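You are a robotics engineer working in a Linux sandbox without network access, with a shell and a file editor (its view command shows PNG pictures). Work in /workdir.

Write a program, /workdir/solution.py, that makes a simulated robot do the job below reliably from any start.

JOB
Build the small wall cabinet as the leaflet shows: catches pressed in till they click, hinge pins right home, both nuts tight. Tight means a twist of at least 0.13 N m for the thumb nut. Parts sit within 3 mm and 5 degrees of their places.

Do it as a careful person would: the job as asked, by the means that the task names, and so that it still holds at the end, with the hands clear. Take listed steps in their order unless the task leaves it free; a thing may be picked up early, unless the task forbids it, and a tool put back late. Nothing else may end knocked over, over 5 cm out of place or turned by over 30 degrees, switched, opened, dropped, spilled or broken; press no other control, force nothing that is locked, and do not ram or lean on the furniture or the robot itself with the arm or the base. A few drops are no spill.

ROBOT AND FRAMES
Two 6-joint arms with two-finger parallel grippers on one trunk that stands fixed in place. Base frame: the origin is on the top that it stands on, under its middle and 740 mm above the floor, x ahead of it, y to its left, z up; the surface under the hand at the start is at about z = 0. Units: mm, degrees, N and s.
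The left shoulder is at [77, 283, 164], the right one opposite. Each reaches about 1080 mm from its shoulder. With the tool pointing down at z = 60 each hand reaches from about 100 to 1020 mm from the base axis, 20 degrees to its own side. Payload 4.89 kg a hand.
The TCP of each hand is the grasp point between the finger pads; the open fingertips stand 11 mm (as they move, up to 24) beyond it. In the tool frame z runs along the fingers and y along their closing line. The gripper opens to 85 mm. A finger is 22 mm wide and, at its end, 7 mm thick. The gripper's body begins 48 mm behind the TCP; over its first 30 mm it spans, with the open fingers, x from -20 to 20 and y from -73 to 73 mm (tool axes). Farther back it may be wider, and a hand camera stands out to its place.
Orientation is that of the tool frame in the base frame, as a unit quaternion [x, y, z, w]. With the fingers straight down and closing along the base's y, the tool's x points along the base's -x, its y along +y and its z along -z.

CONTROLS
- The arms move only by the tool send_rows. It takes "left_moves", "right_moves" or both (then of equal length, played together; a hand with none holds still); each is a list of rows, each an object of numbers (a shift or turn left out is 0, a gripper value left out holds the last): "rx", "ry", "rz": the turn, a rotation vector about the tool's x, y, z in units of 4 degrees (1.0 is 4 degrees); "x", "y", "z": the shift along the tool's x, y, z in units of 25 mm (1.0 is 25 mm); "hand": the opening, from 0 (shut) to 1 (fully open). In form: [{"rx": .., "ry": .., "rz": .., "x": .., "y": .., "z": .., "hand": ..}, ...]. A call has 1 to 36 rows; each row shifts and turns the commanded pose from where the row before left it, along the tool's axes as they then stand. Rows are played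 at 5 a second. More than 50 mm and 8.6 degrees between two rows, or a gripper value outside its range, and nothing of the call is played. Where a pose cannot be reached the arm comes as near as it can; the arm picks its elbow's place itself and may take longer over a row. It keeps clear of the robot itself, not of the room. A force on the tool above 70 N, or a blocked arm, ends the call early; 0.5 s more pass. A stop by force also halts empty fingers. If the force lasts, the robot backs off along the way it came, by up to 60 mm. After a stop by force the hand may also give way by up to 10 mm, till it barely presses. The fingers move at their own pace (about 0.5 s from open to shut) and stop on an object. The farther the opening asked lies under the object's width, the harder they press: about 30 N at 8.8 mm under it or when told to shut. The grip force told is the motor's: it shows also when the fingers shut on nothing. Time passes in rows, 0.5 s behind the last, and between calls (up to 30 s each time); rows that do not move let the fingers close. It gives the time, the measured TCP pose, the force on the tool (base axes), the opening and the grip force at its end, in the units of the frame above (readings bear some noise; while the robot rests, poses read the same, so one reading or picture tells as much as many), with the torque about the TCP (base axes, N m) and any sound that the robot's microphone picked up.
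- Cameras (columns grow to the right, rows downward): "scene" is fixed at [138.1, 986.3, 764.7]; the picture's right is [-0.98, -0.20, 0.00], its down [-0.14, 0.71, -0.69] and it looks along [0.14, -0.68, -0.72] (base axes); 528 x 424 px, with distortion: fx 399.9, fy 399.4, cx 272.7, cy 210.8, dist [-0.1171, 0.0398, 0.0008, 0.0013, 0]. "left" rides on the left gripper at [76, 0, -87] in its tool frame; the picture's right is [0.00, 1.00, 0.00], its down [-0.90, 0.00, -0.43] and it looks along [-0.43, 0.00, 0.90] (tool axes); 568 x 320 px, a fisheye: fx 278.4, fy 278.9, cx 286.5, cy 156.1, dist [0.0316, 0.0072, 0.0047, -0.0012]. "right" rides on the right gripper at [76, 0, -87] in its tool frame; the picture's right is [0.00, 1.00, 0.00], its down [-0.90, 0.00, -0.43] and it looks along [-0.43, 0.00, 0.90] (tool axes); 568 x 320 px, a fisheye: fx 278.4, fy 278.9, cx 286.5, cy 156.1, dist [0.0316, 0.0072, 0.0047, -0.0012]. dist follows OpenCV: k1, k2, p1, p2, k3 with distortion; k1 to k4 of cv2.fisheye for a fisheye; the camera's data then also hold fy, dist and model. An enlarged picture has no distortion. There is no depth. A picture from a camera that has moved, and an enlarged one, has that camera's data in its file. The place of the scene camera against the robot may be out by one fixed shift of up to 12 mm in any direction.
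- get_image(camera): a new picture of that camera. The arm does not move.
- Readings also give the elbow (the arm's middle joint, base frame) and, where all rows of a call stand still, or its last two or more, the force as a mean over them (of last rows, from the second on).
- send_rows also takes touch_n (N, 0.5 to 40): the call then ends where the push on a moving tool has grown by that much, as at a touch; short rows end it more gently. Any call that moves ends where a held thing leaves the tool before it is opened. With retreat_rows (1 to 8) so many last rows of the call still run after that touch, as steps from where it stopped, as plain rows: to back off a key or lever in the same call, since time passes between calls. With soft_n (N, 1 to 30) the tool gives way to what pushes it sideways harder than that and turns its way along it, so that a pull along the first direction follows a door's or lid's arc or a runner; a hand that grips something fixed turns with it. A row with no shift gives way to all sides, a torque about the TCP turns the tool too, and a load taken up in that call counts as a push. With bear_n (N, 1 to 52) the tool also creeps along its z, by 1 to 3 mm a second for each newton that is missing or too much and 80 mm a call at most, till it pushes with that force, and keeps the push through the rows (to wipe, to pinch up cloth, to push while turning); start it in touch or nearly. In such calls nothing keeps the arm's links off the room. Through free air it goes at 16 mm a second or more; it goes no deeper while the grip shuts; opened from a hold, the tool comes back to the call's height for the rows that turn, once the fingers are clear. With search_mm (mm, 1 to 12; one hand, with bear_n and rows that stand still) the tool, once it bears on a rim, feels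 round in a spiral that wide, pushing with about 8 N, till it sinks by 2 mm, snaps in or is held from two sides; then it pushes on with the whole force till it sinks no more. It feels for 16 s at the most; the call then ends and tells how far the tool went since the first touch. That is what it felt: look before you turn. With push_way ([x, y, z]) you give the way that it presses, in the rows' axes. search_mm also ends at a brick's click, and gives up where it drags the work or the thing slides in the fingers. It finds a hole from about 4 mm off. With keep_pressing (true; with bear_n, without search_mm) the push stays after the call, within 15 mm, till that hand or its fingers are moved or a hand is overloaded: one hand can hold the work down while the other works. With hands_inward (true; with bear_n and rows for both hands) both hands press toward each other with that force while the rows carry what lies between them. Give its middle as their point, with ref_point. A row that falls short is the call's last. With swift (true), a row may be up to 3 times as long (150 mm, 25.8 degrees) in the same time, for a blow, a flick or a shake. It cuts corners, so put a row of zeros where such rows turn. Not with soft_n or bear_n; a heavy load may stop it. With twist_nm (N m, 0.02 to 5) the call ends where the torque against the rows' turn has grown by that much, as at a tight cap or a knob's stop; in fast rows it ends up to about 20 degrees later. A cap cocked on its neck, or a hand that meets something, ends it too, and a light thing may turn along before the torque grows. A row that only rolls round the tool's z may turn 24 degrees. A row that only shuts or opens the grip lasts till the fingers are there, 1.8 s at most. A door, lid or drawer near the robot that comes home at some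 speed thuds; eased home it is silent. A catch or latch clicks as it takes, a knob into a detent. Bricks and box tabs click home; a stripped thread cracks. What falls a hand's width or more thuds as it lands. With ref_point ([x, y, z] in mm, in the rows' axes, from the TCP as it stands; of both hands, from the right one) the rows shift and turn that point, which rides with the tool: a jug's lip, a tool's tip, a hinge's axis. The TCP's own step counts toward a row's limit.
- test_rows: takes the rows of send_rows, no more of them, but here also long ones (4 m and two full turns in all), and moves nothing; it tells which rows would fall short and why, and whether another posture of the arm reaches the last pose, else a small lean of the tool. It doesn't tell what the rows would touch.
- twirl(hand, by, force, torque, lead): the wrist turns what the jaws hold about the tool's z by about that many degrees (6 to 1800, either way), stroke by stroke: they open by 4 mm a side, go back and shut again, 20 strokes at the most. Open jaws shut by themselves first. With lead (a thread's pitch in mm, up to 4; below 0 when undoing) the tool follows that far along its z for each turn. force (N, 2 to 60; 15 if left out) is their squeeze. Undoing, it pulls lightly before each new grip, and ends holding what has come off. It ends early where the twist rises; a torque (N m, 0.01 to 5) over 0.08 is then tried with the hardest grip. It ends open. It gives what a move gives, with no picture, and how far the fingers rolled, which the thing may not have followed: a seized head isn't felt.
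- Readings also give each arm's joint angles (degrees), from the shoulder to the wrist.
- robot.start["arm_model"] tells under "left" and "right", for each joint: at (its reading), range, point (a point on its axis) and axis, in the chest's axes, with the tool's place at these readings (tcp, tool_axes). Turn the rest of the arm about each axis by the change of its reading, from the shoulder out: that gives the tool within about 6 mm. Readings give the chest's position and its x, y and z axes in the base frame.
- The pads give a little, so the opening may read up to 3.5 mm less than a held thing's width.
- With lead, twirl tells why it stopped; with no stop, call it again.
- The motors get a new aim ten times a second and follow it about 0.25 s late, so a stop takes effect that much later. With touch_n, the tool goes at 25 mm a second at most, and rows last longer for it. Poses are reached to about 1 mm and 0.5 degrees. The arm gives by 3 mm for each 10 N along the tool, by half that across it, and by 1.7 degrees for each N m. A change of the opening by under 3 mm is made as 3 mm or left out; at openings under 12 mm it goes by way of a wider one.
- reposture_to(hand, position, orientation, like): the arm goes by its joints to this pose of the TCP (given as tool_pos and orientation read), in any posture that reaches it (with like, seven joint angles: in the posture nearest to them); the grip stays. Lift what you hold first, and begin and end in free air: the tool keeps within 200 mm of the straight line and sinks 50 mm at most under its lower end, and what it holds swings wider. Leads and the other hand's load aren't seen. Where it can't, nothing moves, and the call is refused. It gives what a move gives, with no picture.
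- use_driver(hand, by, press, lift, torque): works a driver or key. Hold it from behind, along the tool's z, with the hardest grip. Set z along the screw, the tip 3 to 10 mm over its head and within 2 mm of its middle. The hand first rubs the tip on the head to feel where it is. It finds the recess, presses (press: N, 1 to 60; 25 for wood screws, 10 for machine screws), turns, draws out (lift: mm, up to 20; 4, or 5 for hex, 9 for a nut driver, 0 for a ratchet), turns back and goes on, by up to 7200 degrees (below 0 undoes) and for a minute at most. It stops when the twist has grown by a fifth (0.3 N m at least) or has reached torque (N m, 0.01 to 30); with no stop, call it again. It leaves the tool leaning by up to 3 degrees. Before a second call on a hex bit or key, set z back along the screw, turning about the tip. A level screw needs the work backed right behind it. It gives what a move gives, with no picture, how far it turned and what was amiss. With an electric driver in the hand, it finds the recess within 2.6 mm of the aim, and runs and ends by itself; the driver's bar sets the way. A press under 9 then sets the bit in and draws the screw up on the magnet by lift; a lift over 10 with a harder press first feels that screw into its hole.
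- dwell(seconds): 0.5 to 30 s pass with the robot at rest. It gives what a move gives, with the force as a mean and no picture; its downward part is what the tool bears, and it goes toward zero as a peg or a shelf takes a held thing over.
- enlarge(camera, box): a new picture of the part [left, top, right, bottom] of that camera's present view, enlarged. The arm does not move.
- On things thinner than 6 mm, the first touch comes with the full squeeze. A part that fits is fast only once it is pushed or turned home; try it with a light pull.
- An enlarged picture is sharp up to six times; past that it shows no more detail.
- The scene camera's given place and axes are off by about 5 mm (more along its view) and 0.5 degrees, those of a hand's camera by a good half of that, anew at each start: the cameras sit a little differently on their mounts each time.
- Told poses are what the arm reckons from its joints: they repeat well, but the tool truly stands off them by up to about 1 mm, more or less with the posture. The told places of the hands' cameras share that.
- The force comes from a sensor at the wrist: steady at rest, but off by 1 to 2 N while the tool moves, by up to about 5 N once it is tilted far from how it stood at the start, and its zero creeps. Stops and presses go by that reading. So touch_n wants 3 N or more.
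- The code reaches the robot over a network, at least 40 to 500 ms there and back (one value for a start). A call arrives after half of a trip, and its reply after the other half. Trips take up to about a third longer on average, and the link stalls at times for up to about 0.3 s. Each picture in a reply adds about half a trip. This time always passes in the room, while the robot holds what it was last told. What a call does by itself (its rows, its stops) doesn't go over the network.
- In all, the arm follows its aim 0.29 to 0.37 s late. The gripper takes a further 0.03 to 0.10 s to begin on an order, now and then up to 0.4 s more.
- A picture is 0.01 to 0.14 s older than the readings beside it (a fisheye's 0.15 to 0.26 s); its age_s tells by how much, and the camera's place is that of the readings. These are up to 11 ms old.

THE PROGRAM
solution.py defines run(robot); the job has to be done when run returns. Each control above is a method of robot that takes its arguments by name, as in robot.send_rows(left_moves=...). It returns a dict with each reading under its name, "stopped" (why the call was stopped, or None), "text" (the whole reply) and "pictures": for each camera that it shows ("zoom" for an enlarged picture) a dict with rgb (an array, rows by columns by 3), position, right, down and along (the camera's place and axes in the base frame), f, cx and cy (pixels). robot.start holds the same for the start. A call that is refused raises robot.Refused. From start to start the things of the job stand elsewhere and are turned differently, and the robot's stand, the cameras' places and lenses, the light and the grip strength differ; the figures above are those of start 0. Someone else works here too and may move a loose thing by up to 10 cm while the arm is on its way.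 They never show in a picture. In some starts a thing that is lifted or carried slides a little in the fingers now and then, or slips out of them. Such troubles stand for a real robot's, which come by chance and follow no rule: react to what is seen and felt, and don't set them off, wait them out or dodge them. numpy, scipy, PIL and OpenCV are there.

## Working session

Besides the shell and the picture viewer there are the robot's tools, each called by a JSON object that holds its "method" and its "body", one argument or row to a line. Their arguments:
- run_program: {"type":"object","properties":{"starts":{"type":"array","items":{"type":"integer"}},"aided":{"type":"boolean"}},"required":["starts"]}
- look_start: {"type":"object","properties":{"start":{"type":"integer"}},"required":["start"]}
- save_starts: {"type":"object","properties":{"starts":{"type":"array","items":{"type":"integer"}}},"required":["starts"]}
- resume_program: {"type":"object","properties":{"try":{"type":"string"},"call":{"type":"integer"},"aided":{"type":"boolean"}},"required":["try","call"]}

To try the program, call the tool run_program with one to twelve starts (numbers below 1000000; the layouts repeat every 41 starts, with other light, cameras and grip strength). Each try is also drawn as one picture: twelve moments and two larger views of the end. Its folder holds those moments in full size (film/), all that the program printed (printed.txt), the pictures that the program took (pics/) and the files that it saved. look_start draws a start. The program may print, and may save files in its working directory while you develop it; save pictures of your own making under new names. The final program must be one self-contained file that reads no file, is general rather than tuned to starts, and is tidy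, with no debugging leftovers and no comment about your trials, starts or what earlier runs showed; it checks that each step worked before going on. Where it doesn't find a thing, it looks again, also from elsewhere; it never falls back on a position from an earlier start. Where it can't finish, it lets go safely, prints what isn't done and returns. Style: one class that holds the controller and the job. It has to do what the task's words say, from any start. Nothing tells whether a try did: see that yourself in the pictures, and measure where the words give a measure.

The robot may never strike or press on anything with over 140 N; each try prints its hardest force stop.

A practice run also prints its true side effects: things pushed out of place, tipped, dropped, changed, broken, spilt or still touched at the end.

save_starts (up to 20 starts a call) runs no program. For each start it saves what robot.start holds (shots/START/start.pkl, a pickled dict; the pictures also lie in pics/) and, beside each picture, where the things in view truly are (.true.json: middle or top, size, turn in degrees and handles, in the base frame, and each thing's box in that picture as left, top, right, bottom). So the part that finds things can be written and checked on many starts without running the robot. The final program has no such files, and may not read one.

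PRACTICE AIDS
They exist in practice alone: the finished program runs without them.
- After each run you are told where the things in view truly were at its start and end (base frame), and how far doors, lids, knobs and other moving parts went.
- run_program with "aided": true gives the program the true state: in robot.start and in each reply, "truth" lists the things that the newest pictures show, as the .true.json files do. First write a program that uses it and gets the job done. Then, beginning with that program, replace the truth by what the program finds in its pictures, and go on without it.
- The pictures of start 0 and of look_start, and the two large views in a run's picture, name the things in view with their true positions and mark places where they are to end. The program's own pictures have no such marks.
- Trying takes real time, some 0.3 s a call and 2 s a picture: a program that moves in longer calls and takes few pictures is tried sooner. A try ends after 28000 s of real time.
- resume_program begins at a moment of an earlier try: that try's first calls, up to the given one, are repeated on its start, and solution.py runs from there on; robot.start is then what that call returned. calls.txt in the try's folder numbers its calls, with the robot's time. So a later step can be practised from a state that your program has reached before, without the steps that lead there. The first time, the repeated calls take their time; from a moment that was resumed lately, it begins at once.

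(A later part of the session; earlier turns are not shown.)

```bash
cd /workdir; ls src; wc -l src/*; ls runs | tail -15; cat runs/038_start34/printed.txt | head -40; ls runs/038_start34/pics | wc -l
```

```text
10_head.py
15_shapes.py
20_motion.py
30_vision.py
35_fit.py
40_find.py
45_drop.py
50_handle.py
60_job.py
70_run.py
90_main.py
   126 src/10_head.py
   471 src/15_shapes.py
   313 src/20_motion.py
    33 src/30_vision.py
   162 src/35_fit.py
   310 src/40_find.py
   144 src/45_drop.py
   444 src/50_handle.py
   300 src/60_job.py
    37 src/70_run.py
     4 src/90_main.py
  2344 total
037_start396
037_start397
037_start398
038_start30
038_start31
038_start32
038_start33
038_start34
038_start35
038_start36
038_start37
038_start38
038_start39
038_start40
038_start436
door: the grip missed the door
door: the grip missed the door
door: the grip missed the door
door: the grip missed the door
door: the grip missed the door
door: the grip missed the door
door: the grip missed the door
door: the grip missed the door
door: the grip missed the door
door: the grip missed the door
door: the grip missed the door
door: the grip missed the door
door: the grip missed the door
door: the grip missed the door
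door: the grip missed the door
door: the grip missed the door
Not done: door, hinge pin 1, hinge pin 2, spacer 1, spacer 2, pull bar, nut 1, nut 2
142
```

```bash
cd /workdir; cat src/40_find.py
```

```text
    # ------------------------------------------------------------------ finding things

    def add(self, name, pose):
        thing = SimpleNamespace(name=name, pose=pose, seat=None, in_hand=None, width=None, sought=False, views=[],
                                source=None)
        self.things.append(thing)
        return thing

    def forget(self, *things):
        self.things = [other for other in self.things if not any(other is thing for thing in things)]

    def loose(self, *names):
        return [thing for thing in self.things if thing.name in names and thing.seat is None]

    def fitted(self, name):
        return [thing for thing in self.things if thing.name == name and thing.seat is not None]

    def missing(self, name):
        """How many things of a kind have not been found."""
        return KINDS[name].count - sum(part_of(thing.name) == part_of(name) for thing in self.things)

    def set_cabinet(self, pose):
        self.cabinet.pose = pose
        for thing in self.things:
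            if thing.seat is not None:
                thing.pose = pose @ thing.seat

    @staticmethod
    def covers(thing, points, margin):
        outline, places = corners(thing.name, margin), at(inv(thing.pose), points)
        return ((places > outline.min(0)) & (places < outline.max(0)))[..., :2].all(-1)

    def taken_up(self, name, pose, but=None):
        """Whether another known thing is at this place."""
        carriers = ("strip", "rack") if KINDS[name].boxes[0][1][0] > 50 else ("strip",)
        return any(self.covers(thing, pose[:3, 3], 14.0 if thing.name == name and not is_small(name) else 4.0)
                   for thing in self.things if thing is not but and thing.name not in carriers)

    def spot(self, picture, name, pose, radius, turns=None, count=40):
        """The places (score, pose) round a pose where a picture shows a thing of this kind, best first."""
        sort = KINDS[name]
        turns = np.arange(0, max(sort.turn, 1), sort.step) if turns is None else turns
        scale = min(sort.scale, max(radius / 30, sort.scale / 2))
        found = self.scan(picture, sort.shade, sort.outline, pose, radius, turns, scale, count)
        return [(score, T) for score, T in found if score > sort.least
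                and (not sort.looks or sort.looks(lambda points: self.colours(picture, at(T, points))))]

    def heights(self, name, pose):
        """The heights at which a thing may rest at a place."""
        heights = KINDS[name].heights
        for carrier in self.loose("strip" if name in SMALL_PARTS + ("pin",) else "rack" if name == "rail" else None):
            return [max(heights) if self.covers(carrier, pose[:3, 3], 3.0) else min(heights)]
        return heights

    def along_sight(self, picture, name, pose, height):
        """A pose moved along the line of sight to rest at a height. Out of its cradle a pin lies aslant."""
        sight = pose[:3, 3] - self.camera(picture)[:3, 3]
        tilt = 4.45 if name == "pin" and abs(height - KINDS[name].heights[0]) > 2 else 0
        return frame(pose[:3, 3] + sight * (height - pose[2, 3]) / sight[2], yaw_of(pose)) @ spin((0, tilt, 0))

    def pick_out(self, name, pictures):
        """Adds the missing things of a kind where the pictures show them best and agree."""
        sort, found = KINDS[name], []
        for i, picture in enumerate(pictures if self.missing(name) else ()):
            middle = frame((*at(picture["tool"], (-20, 0, 0))[:2], sort.heights[0]))
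            for score, T in self.spot(picture, name, middle, 330):
                score -= 0.12 * sum(other == name and norm(place - T[:2, 3]) < 20 for other, place in self.mistaken)
                if name in SMALL_PARTS:
                    score -= 0.4 * max(0.8 - self.openness(picture, T[:3, 3]), 0)
                if score > sort.least and 0 < T[0, 3] < 640 and norm(self.clutter[:, :2] - T[:2, 3]).min() > 12:
                    found += [(score - 0.005 * k, i, self.along_sight(picture, name, T, height))
                              for k, height in enumerate(self.heights(name, T))]
        if not found:
            return
        scores, sources, poses = (np.array(column) for column in zip(*found))
        backing = (scores - sort.least) * np.exp(-(cdist(poses[:, :3, 3], poses[:, :3, 3]) / 12) ** 2)
        merits = scores + 0.25 * sum((backing * (sources == i)).max(1) * (sources != i) for i in set(sources))
        for k in np.argsort(-merits):
            if self.missing(name) and not self.taken_up(name, poses[k]):
                picture = pictures[sources[k]]
                pose = self.hinge_side(picture, name, poses[k]) if name in ("cabinet", "door") else poses[k]
                self.add(name, pose).source = picture

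    def hinge_side(self, picture, name, pose):
        """The pose or its half turn, whichever has the knuckles where the picture shows them."""
        outline = knuckle_outline(*(([(98, 112), (136, 150)], HINGE_Z) if name == "cabinet" else ([(113, 135)], 0.5)))
        pose, _ = self.fit([(picture, lightness, KINDS[name].outline)], pose, (5, 5, 5, 0, 0, 2), (4, 2, 1))
        return max((pose @ S for S in HALF_TURN),
                   key=lambda T: self.scan(picture, lightness, outline, T, 4, (0,), 1.0)[0][0])

    def shows_table(self, picture, points):
        """Which of the points a picture shows at all, and which of them with the bare table behind."""
        if "hues" not in picture:
            rgb = cv2.GaussianBlur(picture["rgb"], (0, 0), 1.5)
            hues = rgb / (rgb.sum(-1, keepdims=True) + 1)
            free = hues[picture["free"] > 0]
            green = free @ (-0.75, 1, -0.25)
            picture["hues"] = hues - np.median(free[green >= np.percentile(green, 75)], 0)
        shown = self.in_sight(picture, at(inv(self.camera(picture)), points))
        return shown, shown & (norm(self.colours(dict(picture, rgb=picture["hues"]), points)) < 0.035)

    def openness(self, picture, place):
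        """The share of bare table or strip round a place."""
        around = self.ring(place * (1, 1, 0.5), 23, 24)
        shown, bare = self.shows_table(picture, around)
        for strip in self.loose("strip"):
            bare |= self.covers(strip, around, 8.0)
        return bare[shown].sum() / max(shown.sum(), 8)

    def map_table(self, pictures):
        """Notes the bare places on the table, and tall things that are not part of the job."""
        def against_table(points):
            return np.any([self.shows_table(picture, points) for picture in pictures], 0)

        points = np.array([(x, y, 0.0) for x in range(130, 560, 25) for y in range(-400, 420, 25)])
        around = self.ring((0, 0, 0), 22, 8)
        self.bare_places = points[np.all([against_table(points + offset)[1] for offset in around], 0)]
        xs, ys = np.meshgrid(np.arange(100, 640, 8.0), np.arange(-760, -150, 8.0))
        points = np.c_[xs.ravel(), ys.ravel(), np.full(xs.size, 65.0)]
        seen, bare = against_table(points)
        strange = seen & ~bare
        for thing in self.things:
            strange &= ~self.covers(thing, points, 25.0)
        strange = cv2.morphologyEx(strange.reshape(xs.shape).astype(np.uint8), cv2.MORPH_OPEN, np.ones((4, 4)))
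        columns = points[strange.ravel() > 0]
        self.clutter = np.vstack([(0, 0, -1000, 0), *(np.c_[columns[:, :2], np.full((len(columns), 2), (z, 5))]
                                                      for z in (25, 45, 62, 80))])

    def add_fixtures(self, pictures):
        """The leaflet behind the cabinet, the rack under the boards and the strip under the pins."""
        if self.missing("leaflet"):
            far_side = at(self.cabinet.pose, corners("cabinet"))[:, 0].max()
            behind = frame((far_side + 30, self.cabinet.pose[1, 3], 0))
            found = [entry for picture in pictures for entry in self.spot(picture, "leaflet", behind, 140, (-2, 0, 2))
                     if 0 < entry[1][0, 3] - far_side < 130]
            _, pose = max(found, key=score_of, default=(0, shift(-15) @ behind))
            self.wall = max(self.wall, self.add("leaflet", pose).pose[0, 3] + 185)
        divider, rails = self.loose("divider"), self.loose("rail")
        if divider and rails:
            self.forget(*self.loose("rack"))
            side = np.sign(at(inv(divider[0].pose), rails[0].pose[:3, 3])[1])
            self.add("rack", divider[0].pose @ shift(0, side * 106, -35))
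        pins = [thing.pose[:3, 3] for thing in self.loose("pin")]
        if len(pins) == 2 and abs(norm(pins[1] - pins[0]) - 322) < 25:
            self.forget(*self.loose("strip"))
            along = pins[1] - pins[0]
            self.add("strip", frame((*np.mean(pins, 0)[:2], 0), np.degrees(np.arctan2(along[1], along[0]))))

    def take_stock(self, pictures):
        """Notes where the parts that are not fitted yet lie."""
        self.forget(*[thing for thing in self.loose(*(SMALL_PARTS if self.calibrated else PARTS)) if not thing.views])
        self.clutter = self.clutter[:1]
        self.pick_out("cabinet", pictures)
        if self.missing("cabinet"):
            return
        self.cabinet, = self.loose("cabinet")
        for name in LARGE_PARTS:
            self.add_fixtures(pictures)
            self.pick_out(name, pictures)
        self.add_fixtures(pictures)
        self.map_table(pictures)
        for name in SMALL_PARTS:
            self.pick_out(name, pictures)

    def survey(self):
        """Looks over the table, and from more places if something is missing. Gives the pictures."""
        pictures, aside = [], shift(*((0, 0), (-30, 50), (30, -50))[self.surveys % 3])
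        self.surveys += 1
        for views in VIEWS:
            for hand, place, yaw in views:
                if self.go(hand, aside @ frame(place, yaw) @ DOWN, opening=85):
                    sight = at(self.pose(hand) @ MOUNT, [(-198, -270, 300), (198, 126, 300)])
                    pictures.append(self.shoot(hand, sight))
            self.take_stock(pictures)
            if len(self.mistaken) < 2 and not any(self.missing(name) for name in PARTS):
                break
        self.note("stock", [(t.name, *t.pose[:2, 3].round().tolist(), round(yaw_of(t.pose))) for t in self.things if t.seat is None])
        if self.cabinet is None:
            raise RuntimeError("the cabinet was not found")
        return pictures

    def refine(self, picture, name, pose):
        """Fits a thing that rests on a level surface to a picture."""
        sort = KINDS[name]
        return self.fit([(picture, sort.shade, sort.fine or sort.outline)], pose,
                        (3, 3, 0.3 + 2 * sort.pitch, 0, sort.pitch, 5 * bool(sort.turn)), (2, 1, 0.5, 0.3))

    def by_its_ends(self, picture, name, pose):
        """A board's pose, shifted along it to where its wood ends in the picture. The long edges do not tell that."""
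        length, _, top = corners(name).max(0)
        shifts, steps = np.arange(-50, 50.1, 0.5), 0
        for s in (1, -1):
            points = at(pose, [(s * length + x, 0, top) for x in shifts])
            seen = self.in_sight(picture, at(inv(self.camera(picture)), points))
            steps -= s * seen * gaussian_filter1d(yellowness(self.colours(picture, points)), 3, order=1)
        best = shifts[np.argmax(steps * np.exp(-(shifts / 70) ** 2))]
        self.note("  ends", best)
        return pose @ shift(best * (abs(best) > 1.5))

    def examine(self, hand, thing, radius=14.0):
        """Measures a thing from where the hand is; False if it is not within the radius of its known place."""
        sort = KINDS[thing.name]
        picture = self.shoot(hand, at(thing.pose, corners(thing.name, radius + 6)), radius < 30)
        if thing.views:
            return self.examine_dropped(self.dim_door(picture, thing.name), thing)
        turns = np.arange(-3 * sort.step, 3.1 * sort.step, sort.step / 2) if sort.turn else (0,)
        if sort.turn and (sort.step > 15 or radius > 30):
            turns = np.arange(0, sort.turn, min(sort.step, 10))
        found = []
        for height in self.heights(thing.name, thing.pose):
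            guess = self.along_sight(picture, thing.name, thing.pose, height)
            spots = [T for _, T in self.spot(picture, thing.name, guess, radius, turns, 5)
                     if not self.taken_up(thing.name, T, thing)]
            found += [self.refine(picture, thing.name, T) for T in spots[:1]]
        if thing.name in BOARDS:
            found = [self.refine(picture, thing.name, self.by_its_ends(picture, thing.name, T)) for T, _ in found]
        self.note(thing.name, "examine", [(round(norm((T - thing.pose)[:2, 3]), 1), round(share, 2), T[:3, 3].round(1), round(yaw_of(T), 1), round(57.3 * T[2, 0], 1)) for T, share in found])
        if found:
            thing.pose = max(found, key=lambda fit: fit[1] - 0.04 * norm((fit[0] - thing.pose)[:2, 3]))[0]
        return bool(found)

    def find_cabinet(self, picture, radius=12.0):
        """Measures the cabinet in a picture; False if it is not within the radius of its known place."""
        shut = self.fitted("door")
        outline, offset = (panelled_outline, shut[0].seat) if shut else (cabinet_outline, np.eye(4))
        span = 5.0 if radius < 30 else 30.0
        gauged = picture["hand"] in self.calibrated
        score, pose = max((self.scan(picture, lightness, outline, shift(z=z) @ self.cabinet.pose @ offset, radius,
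                                     np.arange(-span, span + 0.1), 1.5 if radius < 30 else 2.5)[0]
                           for z in ((0,) if gauged else (0, -8, 8))), key=score_of)
        pose, share = self.fit([(picture, lightness, outline)], pose, (4, 4, 0.5 if gauged else 10, 0.05, 0.05, 2),
                               (2.5, 1.2, 0.6, 0.4))
        if not gauged:
            pose[2, 3] = offset[2, 3]
        if shut:
            pose, _ = self.fit([(picture, lightness, face_outline)], pose, (0.3, 0.3, 0.3, 0, 0, 0.1), (1.0, 0.6, 0.4))
        pose = pose @ inv(offset)
        self.note("cabinet", round(score, 2), round(share, 2), pose[:3, 3].round(2), round(yaw_of(pose), 2))
        if share < 0.7 or score < 0.36:
            return False
        self.set_cabinet(frame(pose[:3, 3], yaw_of(pose)))
        return True

    def glance(self, hand):
        """Measures the cabinet from where the hand is."""
        picture = self.shoot(hand, at(self.cabinet.pose, corners("cabinet", 8))[1::2])
        return self.find_cabinet(picture)

    def sight_hinge(self, hand, side):
        """Measures the cabinet by the corner where a pin goes in; False if that is not near its known place."""
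        middle, corner = shift(side * 124, HINGE_Y, HINGE_Z), corner_outline(side)
        pose = self.cabinet.pose @ middle
        picture = self.shoot(hand, at(pose, [(side * x, y, 0) for x in (-45, 85) for y in (-35, 90)]), True)
        score, pose = self.scan(picture, lightness, lambda eye: np.vstack([corner, barrel_outline(eye)]), pose, 18,
                                np.arange(-6, 6.1), 1.0)[0]
        pose, share = self.fit([(picture, lightness, lambda eye: corner)], pose, (2, 2, 0, 0, 0, 1), (1.5, 0.8, 0.4))
        pose, _ = self.fit([(picture, lightness, barrel_ends)], pose, (1, 0, 0, 0, 0, 0), (1.5, 0.8, 0.4))
        self.note("  hinge", round(score, 2), round(share, 2), (inv(self.cabinet.pose @ middle) @ pose)[:2, 3].round(2), round(yaw_of(pose), 2))
        if score > 0.45 and share > 0.7:
            self.set_cabinet(pose @ inv(middle))
        return score > 0.45 and share > 0.7

    def over_cabinet(self, hand, height, opening=None):
        """Takes the hand over the cabinet, the camera looking across it."""
        centre = self.cabinet.pose[:3, 3]
        yaw = (yaw_of(self.cabinet.pose) + 45) % 90 - 45
        towards = unit(np.array([60.0, 420.0 * SIDE[hand], 0.0]) - centre)
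        return any(self.go(hand, frame(centre + nearer * towards, yaw) @ shift(-25, 0, height) @ DOWN, opening=opening)
                   for nearer in (0, 40, 80, 130))

    def look_for_cabinet(self, hand):
        for height, radius in ((250, 130), (340, 160)):
            if self.over_cabinet(hand, height):
                picture = self.shoot(hand, at(self.cabinet.pose, corners("cabinet", height / 5)))
                if self.find_cabinet(picture) or self.find_cabinet(picture, radius):
                    return picture
        raise RuntimeError("the cabinet was not found")

    def calibrate(self, hand):
        """Finds how the camera sits on the hand: its tilt from the cabinet's rim, its place from the fingers."""
        self.mount[hand] = MOUNT
        high = self.look_for_cabinet(hand)
        rim, share = self.fit([(high, lightness, cabinet_outline)], self.cabinet.pose, (5, 5, 5, 1, 1, 1),
                              (2, 1, 0.5, 0.5))
        if share > 0.8:
            turn = spin(high["tool"][:3, :3].T @ np.degrees(np.cross(rim[:3, 2], UP)))
            self.mount[hand] = shift(*MOUNT[:3, 3]) @ turn @ shift(*-MOUNT[:3, 3]) @ MOUNT
        views = []
        for opening in (24.0, 70.0):
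            self.over_cabinet(hand, 150, opening)
            half, tip = self.width(hand) / 2 + 14, fingertip(self.width(hand))
            tips = [(11, y, z) for y in (-half, half) for z in (tip + 12, tip - 20)]
            picture = self.shoot(hand, at(self.pose(hand), tips))
            picture["tool"] = np.eye(4)
            views.append((picture, lightness, lambda eye, width=picture["width"]: finger_outline(width)))
        roughly = [self.fit(views[:1], shift(z=z), (6, 6, 0, 0, 0, 0), (7, 3, 1), hidden=False)[0] for z in (0, -7, 7)]
        fits = [self.fit(views, T, (4, 4, 4, 0, 0, 0.5), (3, 1.5, 0.6, 0.3), hidden=False) for T in roughly]
        fingers, share = max(fits, key=share_of)
        if share < 0.35:
            raise RuntimeError("the " + hand + " camera does not show its fingers")
        self.mount[hand] = inv(fingers) @ self.mount[hand]
        self.note("mount", hand, round(share, 2), (self.mount[hand] - MOUNT)[:3, 3].round(2), turn_between(MOUNT, self.mount[hand]).round(2))
        self.calibrated.add(hand)
        self.find_cabinet(high)
        for thing in self.loose(*PARTS):
            if thing.source["hand"] == hand:
                seen = self.camera(thing.source) @ inv(thing.source["tool"] @ MOUNT) @ thing.pose
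                thing.pose = self.along_sight(thing.source, thing.name, seen, thing.pose[2, 3])
        self.add_fixtures(())
```

```bash
cd /workdir; cat src/50_handle.py
```

```text
    # ------------------------------------------------------------------ taking and placing

    def ease(self, hand, T, width, thing, lift):
        """How well the hand can work at T on a thing, coming from `lift` behind; below 0 where it cannot."""
        behind = T @ shift(z=-lift)
        arms = [self.joints(hand, pose) for pose in (T, behind)]
        if None in arms:
            return -np.inf
        balls = np.vstack([balls_at(T, self.gripper_balls(width)), self.links(hand, T, 20)])
        room = self.clearance(balls, [thing]) + 1
        if room < 0 or (balls[:, 2] - balls[:, 3]).min() < -0.5:
            return -np.inf
        robot = -np.inf
        for heading in PARKING:
            other = self.parked(OTHER[hand], heading)
            least = min(self.robot_gap(hand, pose, width, other) for pose in (T, behind))
            if -8 < least < 20:
                least = min(least, self.robot_gap(hand, T @ shift(z=-0.25 * lift), width, other))
            robot = max(robot, least)
            if robot > 35:
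                break
        if robot < -8:
            return -np.inf
        sight = beads(at(behind, MOUNT[:3, 3]), at(T, (0, 0, 10)), 4, 30)
        tried = sum(np.exp(-norm((T - H)[:3, 3]) / 30 - norm(turn_between(T, H @ S)) / 30) * weight
                    for other, H in self.hindered if other == hand for S, weight in zip(HALF_TURN, (1, 0.4)))
        merit = (295 + 2 * min(room, 12) + 4 * min(robot, 10) + min(robot, 35) + min(arms[0][0][2], 60) / 3
                 - 25 * (self.clearance(sight, [thing]) < 0) - 130 * (self.gap(sight, LEDGE) < 8)
                 + 3 * min(self.gap(balls, self.clutter), self.gap(balls, LEDGE), 10) - 80 * tried
                 - np.degrees(np.arccos(min(-T[2, 2], 1))) - max(abs(arms[0][0][5]) - 60, 0) / 12)
        return max(merit, 1)

    def plans(self, thing, places, grasps):
        """The ways (merit, hand, grasp, width, turn) of taking a thing to one of the places, best first."""
        plans, lift = [], 50 + np.ptp(corners(thing.name)[:, 2])
        for hand in HANDS:
            for rank, (grasp, width) in enumerate(grasps):
                with self.imagine(thing, thing.pose, hand, inv(grasp)):
                    picks = [(self.ease(hand, thing.pose @ S @ grasp, width + SLACK, thing, 100), S)
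                             for S in KINDS[thing.name].alike]
                    there = max(self.ease(hand, place @ grasp, width + 6, thing, lift) for place in places) \
                        if max(here for here, _ in picks) > 0 else -np.inf
                plans += [(here + there - rank, hand, grasp, width, S) for here, S in picks if here + there > 0]
        return sorted(plans, key=score_of, reverse=True)

    def settle(self, hand, goal, back=(0, 0, 4), turns=True):
        """Aims the tool closely at a pose. Each move ends a little off at random, so the misses are averaged."""
        reply = self.move(hand, goal, step=15, touch_n=8, rest=3)
        if reply["stopped"] or "out of reach" in reply["text"]:
            self.hindered.append((hand, goal @ shift(z=20)))
            self.back_off(hand, 60)
            raise RuntimeError("the hand met something")
        for count in range(1, 7):
            T = self.pose(hand)
            turn = turn_between(T, goal) * turns
            askew = abs(turn[2]) > 0.15 or norm(turn) > 0.4
            end = shift(*(goal - T)[:3, 3] / count) @ T @ spin(turn * askew)
            if self.move(hand, shift(*back) @ end @ spin(UP * 1.2 * askew), end, rest=3)["stopped"]:
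                raise RuntimeError("the hand met something")
            if count > 1 and not askew:
                return

    def true_up(self, hand, goal):
        """Lifts the tool a little and lowers it again till it stands just at a pose along its own x."""
        for count in range(1, 10):
            miss = (inv(self.pose(hand)) @ goal)[0, 3]
            self.note("  true", round(miss, 2))
            if abs(miss) < 0.22:
                return
            end = self.pose(hand) @ shift(miss / count, 0, 0.9 * (-1) ** count)
            self.move(hand, shift(z=2.5) @ end, end, step=1.3, rest=2)

    def back_off(self, hand, distance):
        """Draws the tool back. Where the robot's own body bars that, it steps aside first."""
        if "would meet" not in self.move(hand, self.pose(hand) @ shift(z=-distance), step=30, rest=2)["text"]:
            return
        T = self.pose(hand)
        ways = [[shift(*aside * share) @ T for share in (0.33, 0.66, 1)] + [shift(*aside) @ T @ shift(z=-distance)]
                for radius in (12, 30) for aside in self.ring((0, 0, 0), radius, 8)]
        for way in sorted(ways, key=lambda way: -sum(self.robot_gap(hand, P) for P in way[1:])):
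            if all(self.clearance(self.arm_balls(hand, P)) > 1 for P in way) and IN_REACH in self.verdict(hand, way):
                self.move(hand, *way, step=15, rest=2)
                return

    def lose(self, thing, pose):
        self.forget(thing)
        self.lost[part_of(thing.name)] = pose[:3, 3]

    def doubt(self, *things):
        """Forgets things, and trusts their places less when it looks for them anew."""
        self.mistaken += [(thing.name, thing.pose[:2, 3]) for thing in things]
        self.forget(*things)

    def check_load(self, hand):
        thing = self.held[hand]
        if thing is not None and self.width(hand) < thing.width - 4:
            self.held[hand] = None
            self.lose(thing, self.pose(hand) @ thing.in_hand)
            self.note("LOST", thing.name, self.pose(hand)[:3, 3])
            self.back_off(hand, np.clip(170 - self.pose(hand)[2, 3], 1, 90))
            raise RuntimeError("the " + thing.name + " slipped out of the fingers")

    def confirm(self, hand, thing):
        """Measures a thing from close by, and looks round for it if it is not there."""
        if self.examine(hand, thing):
            return
        self.hindered.append((hand, self.pose(hand) @ shift(z=100)))
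        if thing.views:
            self.doubt(thing)
        elif thing.sought or not (self.go(hand, shift(z=110) @ self.pose(hand)) and self.examine(hand, thing, 120)):
            self.doubt(thing)
            self.lose(thing, thing.pose)
        thing.sought = True
        raise RuntimeError("the " + thing.name + " was not where it had been seen")

    def close_on(self, hand, goal, width, way):
        """Comes the last of the way to a grasp and shuts the fingers; True if they hold something of that width."""
        self.settle(hand, goal @ shift(z=-way))
        end = self.pose(hand) @ shift(z=way)
        for _ in range(2):
            self.move(hand, end, touch_n=6, step=5, rest=2)
            if at(inv(goal), self.pose(hand)[:3, 3])[2] > -3:
                self.grip(hand, 0)
                break
        self.note("  grip", self.width(hand), self.force(hand), at(inv(goal), self.pose(hand)[:3, 3]).round(2))
        return width - 2.3 < self.width(hand) < width + 1.5

    def take(self, hand, thing, grasp, width, turn):
        """Measures a thing from behind its grasp, grips it and lifts it."""
        name, planned = thing.name, thing.pose @ turn @ grasp
        self.confirm(hand, thing)
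        goal = thing.pose @ turn @ grasp
        if thing.name != name or norm(turn_between(planned, goal)) > 45 \
                or norm((goal - planned)[:3, 3]) > 2 and self.ease(hand, goal, width + SLACK, thing, 100) < 0:
            raise RuntimeError("the " + thing.name + " has to be taken in another way")
        tips = at(goal, [(x, y, fingertip(width)) for x in (-11, 11) for y in (-width / 2, width / 2)])
        goal = shift(z=max(0.8 - tips[:, 2].min(), 0)) @ goal
        if not self.close_on(hand, goal, width, 28):
            self.grip(hand, width + SLACK)
            self.back_off(hand, 80)
            self.confirm(hand, thing)
            self.hindered.append((hand, goal))
            raise RuntimeError("the grip missed the " + thing.name)
        error = inv(self.pose(hand)) @ thing.pose @ turn @ grasp
        swivel = spin((0, turn_between(np.eye(4), error)[1], 0))
        thing.in_hand = shift(error[0, 3], 0, error[2, 3]) @ swivel @ inv(grasp)
        thing.width, thing.sought, self.held[hand] = min(width, self.width(hand) + 1), False, thing
        if thing.name in BOARDS and not thing.views:
            self.slots[thing.name] = thing.pose
        for heading in self.parkings(hand, [self.pose(hand) @ shift(z=-z) for z in (60, 104)])[:1]:
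            if self.robot_gap(hand, self.pose(hand) @ shift(z=-104)) < 12:
                self.park(OTHER[hand], heading)
        self.slide(hand, UP * 14, step=5)
        self.back_off(hand, 90)

    def pick(self, thing, plans):
        """Takes a thing by the first plan that the arm can follow; gives the hand, or None."""
        tried = []
        for _, hand, grasp, width, turn in plans:
            T = thing.pose @ turn @ grasp
            if len(tried) < 24 and not any(h == hand and np.allclose(T, H, atol=0.4) for h, H in tried):
                tried.append((hand, T))
                if self.go(hand, T @ shift(z=-100), [T], opening=width + SLACK):
                    self.note("pick", thing.name, hand, round(_), "lean", round(np.degrees(np.arccos(min(-T[2, 2], 1)))), "at", grasp[:3, 3].round())
                    self.take(hand, thing, grasp, width, turn)
                    return hand
                self.hindered.append((hand, T))
        return None

    def carry(self, hand, places, offset, **options):
        """Takes the held thing to `offset` beside the handiest of the places; gives its number, or None."""
        thing = self.held[hand]
        poses = [place @ inv(thing.in_hand) for place in places]
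        merits = [self.ease(hand, T, thing.width + 6, thing, 60) for T in poses]
        for i in np.argsort(merits)[::-1][:12]:
            if self.go(hand, shift(*offset) @ poses[i], [poses[i]], **options):
                return i
        return None

    def aim(self, hand, seat):
        """The tool's pose that has the held thing on a seat of the cabinet."""
        return self.cabinet.pose @ seat @ inv(self.held[hand].in_hand)

    def lower(self, hand, goal, force=5.0, beyond=2.0, step=5.0):
        """Goes down to a pose till it is felt; gives how far short of it the tool ended."""
        self.slide(hand, UP * (goal[2, 3] - beyond - self.pose(hand)[2, 3]), touch_n=force, step=step, rest=1)
        return self.pose(hand)[2, 3] - goal[2, 3]

    def feel_in(self, hand, force=8.0, reach=3.5, **options):
        return self.send(hand, [{}] * 2, bear_n=force, search_mm=reach, **options)

    def sway(self, hand, radius):
        """Rubs the held part round on what it rests on, so that it can drop into a gap close by."""
        start, steps = self.pose(hand), np.arange(1, 31)
        sizes = radius * np.sqrt(np.sin(np.pi * steps / 30).clip(0))
        poses = [shift(size * np.cos(0.63 * i), size * np.sin(0.63 * i)) @ start @ spin(UP * 0.2 * size * np.sin(i))
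                 for i, size in zip(steps, sizes)]
        self.move(hand, *poses, rest=3)

    def release(self, hand, seat=None, wider=9.0, back=80.0):
        thing, self.held[hand] = self.held[hand], None
        thing.seat = seat
        thing.pose = self.pose(hand) @ thing.in_hand if seat is None else self.cabinet.pose @ seat
        self.grip(hand, thing.width + wider)
        self.back_off(hand, back)

    def put_down(self, hand, places, turn=np.eye(4)):
        """Sets the held thing down on one of the places, where its axes are then reckoned with a turn."""
        thing = self.held[hand]
        chosen = self.carry(hand, places, UP * 55)
        if chosen is None:
            raise RuntimeError("no way to put the " + thing.name + " down")
        goal = places[chosen] @ inv(thing.in_hand)
        self.settle(hand, shift(z=32) @ goal)
        for force in (3.5, 5, 7):
            if self.lower(hand, goal, force, 1.0, 2.5) < 2.5:
                break
        self.note("  down", round(self.pose(hand)[2, 3] - goal[2, 3], 2))
        self.release(hand)
        thing.pose, thing.views = frame((*thing.pose[:2, 3], places[chosen][2, 3]), yaw_of(thing.pose @ turn)), []

    def set_aside(self, hand):
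        """Lays a small thing on the table, or a large one back where it was."""
        thing = self.held[hand]
        sort = KINDS[thing.name]
        spots = [frame(spot + UP * min(sort.heights), yaw) for spot in self.free_spots(thing)[:3]
                 for yaw in range(0, 360, 45)]
        self.put_down(hand, spots if spots and is_small(thing.name) else [thing.pose @ S for S in sort.alike])

    def free_spots(self, thing):
        """Bare places on the table, roomy and central ones first."""
        points = self.bare_places
        rooms = [min(self.clearance(np.array([(x, y, z, 0) for z in (8, 60)]), [thing]),
                     norm(self.clutter[:, :2] - (x, y)).min(), 70) for x, y, _ in points]
        spots = []
        for i in np.argsort(0.12 * norm(points - (240, 0, 0)) - rooms):
            if rooms[i] > 25 and all(norm(points[i] - spot) > 55 for spot in spots):
                spots.append(points[i])
        return spots[:12]

    def halfway_places(self, thing, places):
        """For each free spot, the poses there from which one hand can take a thing to the places."""
        sort = KINDS[thing.name]
        for spot in self.free_spots(thing):
            options = []
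            for yaw in range(0, 360, 30) if sort.turn else (0,):
                pose = frame(spot + UP * min(sort.heights), yaw)
                balls = balls_at(pose, filling(thing.name))
                if min(self.clearance(balls, [thing]), self.gap(balls, self.clutter), self.gap(balls, MAST)) > 12:
                    with self.imagine(thing, pose):
                        options += [(plan[0], pose) for plan in self.plans(thing, places, sort.grasps)[:1]]
            options.sort(key=score_of, reverse=True)
            yield [pose @ S for merit, pose in options[:6] if merit > options[0][0] - 60
                   for S in (sort.rolls if sort.turn else sort.alike[::3])]

    def shift_nearer(self, thing, places):
        """Moves a thing to a free spot from where one hand can take it to the places. False if no hand can."""
        sort, spots = KINDS[thing.name], self.halfway_places(thing, places)
        for count in (2, 4, 6):
            rests = [pose for poses in islice(spots, count) for pose in poses]
            hand = rests and self.pick(thing, self.plans(thing, rests, sort.grasps + list(sort.makeshift)))
            if hand:
                self.put_down(hand, rests)
                return True
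        return False

    @contextmanager
    def imagine(self, thing, pose, hand=None, in_hand=None):
        """Has a thing at a pose, or in a hand, for the time of planning."""
        truth = thing.pose, thing.in_hand, self.held
        thing.pose, thing.in_hand = pose, in_hand
        self.held = {h: thing if h == hand else self.held[h] for h in HANDS}
        yield
        thing.pose, thing.in_hand, self.held = truth

    def holder(self, name):
        return next((hand for hand in HANDS if self.held[hand] is not None and self.held[hand].name == name), None)

    def turn_over(self, name):
        """Gives a small part a quarter turn into this lie, with a leaning grip."""
        before = KINDS[name].before
        grasp, width = KINDS[before].grasps[0]
        tips = at(inv(LIE) @ grasp, [(x, 0, fingertip(width)) for x in (-11, 11)])
        height = max(min(KINDS[name].heights), 1 - tips[:, 2].min())
        places = [frame(spot + height * UP, yaw) @ inv(LIE) for spot in self.free_spots(None)[:4]
                  for yaw in range(0, 360, 45)]
        hand = self.fetch(before, places)
        thing = self.held[hand]
        self.put_down(hand, places, LIE)
        thing.name = name

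    def meetings(self, giver):
        """Where the hands can meet (board's pose, other hand's grasp) to pass a board on, best first."""
        board, taker, meetings = self.held[giver], OTHER[giver], []
        grasps = [S @ grasp for grasp, _ in KINDS[board.name].grasps[:5] for S in HALF_TURN]
        self.held[giver] = None
        for y, yaw, roll in product((0, 120, -120), range(0, 360, 30), (45, -45)):
            pose = frame((340, y, 280), yaw) @ spin((roll, 0, 0))
            giving = pose @ inv(board.in_hand)
            for grasp in grasps if giving[2, 2] < -0.2 else ():
                taking = pose @ grasp
                room = min(self.robot_gap(giver, giving, other=taking), self.robot_gap(taker, taking, 45, giving))
                meetings.append((min(room, 12) - abs(grasp[0, 3]) / 6 - abs(y) / 100, pose, grasp))
        self.held[giver] = board
        return [meeting[1:] for meeting in sorted(meetings, key=score_of, reverse=True) if meeting[0] > -25]

    def sight_board(self, taker, giver):
        """The pose of a board that may have swivelled in the giver's fingers, as the other hand sees it."""
        board = self.held[giver]
        pivot = shift(inv(board.in_hand)[0, 3])
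        pose = self.pose(giver) @ board.in_hand @ pivot
        view = (self.shoot(taker, at(pose @ inv(pivot), corners(board.name, 25))), yellowness,
                placed_at(inv(pivot), KINDS[board.name].outline))
        seen, share = max((self.fit([view], pose @ spin(UP * turn), (2, 2, 0, 0, 0, 3), hidden=False)
                           for turn in (0, 4, -4, 8, -8, 12, -12)), key=share_of)
        self.note("  handed", round(share, 2), (inv(pose) @ seen)[:3, 3].round(2), turn_between(pose, seen).round(1))
        return (seen if share > 0.5 else pose) @ inv(pivot)

    def hand_over(self, giver):
        """Passes a board that is held across its width to the other hand, which takes it by its top."""
        board, taker = self.held[giver], OTHER[giver]
        for pose, grasp in self.meetings(giver)[:10]:
            if self.go(giver, pose @ inv(board.in_hand), **SLOWLY) \
                    and not self.travel(taker, pose @ grasp @ shift(z=-100), [pose @ grasp], opening=45):
                if self.close_on(taker, self.sight_board(taker, giver) @ grasp, 6.0, 32):
                    board.in_hand, board.width, self.held = inv(grasp), 6.0, {giver: None, taker: board}
                    self.grip(giver, 85)
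                    self.back_off(giver, 90)
                    return
                self.grip(taker, 45)
                self.back_off(taker, 100)
        raise RuntimeError("the " + part_of(board.name) + " could not be passed to the other hand")

    def right_board(self, name, places):
        """Gets a fallen board into a hand by its top: at once if it leans, else by way of the other hand."""
        board, = self.loose(KINDS[name].before)[:1]
        sort, slot = KINDS[board.name], self.slots.get(name, board.pose)
        if self.holder(board.name) or not self.pick(board, self.plans(board, [*places, slot], sort.grasps)):
            aloft = [frame((340, 0, 280), yaw) @ shift(*-board.pose[:3, 3]) @ board.pose for yaw in range(0, 360, 90)]
            giver = self.holder(board.name) or self.pick(board, self.plans(board, aloft, across(board)))
            if not giver:
                self.doubt(board)
                raise RuntimeError("no hand can take the " + board.name)
            self.hand_over(giver)
        board.name, board.pose = name, slot

    def fetch(self, name, places):
        """Gets a thing of this kind into a hand that can bring it to one of the places; gives that hand.

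        What has dropped goes first, since it may be in the way.
        """
        if not self.holder(name):
            self.locate(name)
            awry = self.loose(*lies_before(name))
            if awry and (not self.loose(name) or any(thing.views for thing in awry)):
                self.right_board(name, places) if name in BOARDS else self.turn_over(name)
        if self.holder(name):
            return self.holder(name)
        for relays_left in (2, 1, 0):
            choices = [(self.plans(thing, places, KINDS[name].grasps), thing) for thing in self.loose(name)]
            choices.sort(key=lambda choice: (not choice[1].views, -choice[0][0][0] if choice[0] else 0))
            for plans, thing in choices:
                hand = self.pick(thing, plans)
                if hand:
                    return hand
                if relays_left and thing.views and self.shift_nearer(thing, places):
                    break
            else:
                if not (relays_left and any(self.shift_nearer(thing, places) for thing in self.loose(name))):
                    break
        self.doubt(*self.loose(name))
        raise RuntimeError("no hand can bring the " + name)

    def bring(self, name, seat, offset, glance=None):
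        """Fetches a part to `offset` (cabinet's axes) beside its seat and measures the cabinet from there.

        Gives the hand and the seat, turned as the part is.
        """
        seats = [seat @ S @ R for S in KINDS[name].alike for R in KINDS[name].rolls]
        hand = self.fetch(name, [self.cabinet.pose @ T for T in seats])
        for _ in range(2):
            chosen = self.carry(hand, [self.cabinet.pose @ T for T in seats], self.cabinet.pose[:3, :3] @ offset)
            if chosen is None:
                self.hindered += [(hand, self.aim(hand, T)) for T in seats[:2]]
                self.set_aside(hand)
                raise RuntimeError("no way to the cabinet with the " + name)
            if (glance or self.glance)(hand):
                self.measure_held(hand)
                return hand, seats[chosen]
            self.look_for_cabinet(hand)
        raise RuntimeError("the cabinet could not be measured")

    def measure_held(self, hand):
        """Follows a thing that has slid in the fingers."""
        thing = self.held[hand]
        sort = KINDS[thing.name]
        if sort.gripped is None:
            return
        points = at(thing.in_hand, corners(thing.name, 5))
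        points[:, 0] = np.maximum(points[:, 0], -18)
        picture = self.shoot(hand, at(self.pose(hand), points))
        centre = shift(z=fingertip(thing.width) - 8)

        def outline(eye):
            edges = placed_at(inv(centre) @ thing.in_hand, sort.gripped)(eye)
            x, y = edges[:, 0], np.abs(edges[:, 1])
            return edges[(x > 13) | (x > -13) & (y < 4.5) & (thing.width > 11)]

        spread = (2, 0.5, 4, 0, 2, 0.5) if sort.turn else (0, 0.5, 4, 0, 0, 0)
        fits = [self.fit([(picture, sort.shade, outline)], picture["tool"] @ centre @ shift(z=slid), spread,
                         (2.5, 1.2, 0.7, 0.4), hidden=False) for slid in (0, 4, 8)]
        pose, share = max(fits, key=lambda fit: fit[1] - 0.02 * norm((fit[0] - picture["tool"] @ centre)[:3, 3]))
        change = inv(picture["tool"] @ centre) @ pose
        self.note("  held", thing.name, round(share, 2), change[:3, 3].round(1), turn_between(np.eye(4), change)[1:].round(1))
        if share > 0.75 and (norm(change[:3, 3]) > 2 or norm(turn_between(np.eye(4), change)) > 2):
            change[1, 3] = 0
            thing.in_hand = centre @ change @ inv(centre) @ thing.in_hand

    def measure_door(self, hand):
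        """The door swivels, sags and slides on the stud that it is held by. Gives its pose."""
        door, self.held[hand] = self.held[hand], None
        picture = self.shoot(hand, at(self.pose(hand), [(x, y, 26) for x in (-40, 190) for y in (-170, 170)]))
        self.held[hand] = door
        stud = shift(*at(inv(door.in_hand), (0, 0, 18)))
        known = picture["tool"] @ door.in_hand @ stud
        views = [(picture, lightness, placed_at(inv(stud), face_outline)),
                 (picture, lightness, placed_at(inv(stud) @ shift(-stud[0, 3], STUDS[0][1]), stud_outline))]
        fits = []
        for slid, play in ((0, 0.3), (0, 1), (5, 0.3), (5, 1), (10, 1), (-5, 1)):
            _, pose = self.scan(picture, lightness, placed_at(inv(stud), door_outline), known @ shift(z=-slid), 0.1,
                                np.arange(-20, 20.1), 1.5)[0]
            spread = (play, play, 2 * play, 2 * play, 2 * play, 2)
            fits.append(self.fit(views, pose, spread, (3, 1.5, 0.7, 0.4)))
            if fits[-1][1] > 0.85:
                break
        pose, share = max(fits, key=share_of)
        change = inv(known) @ pose
        self.note("  held door", round(share, 2), change[:3, 3].round(2), turn_between(np.eye(4), change).round(2))
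        if share < 0.65:
            raise RuntimeError("the door could not be measured in the hand")
        change[:2, 3] = 0
        door.in_hand = door.in_hand @ stud @ change @ inv(stud)
        return self.pose(hand) @ door.in_hand
```

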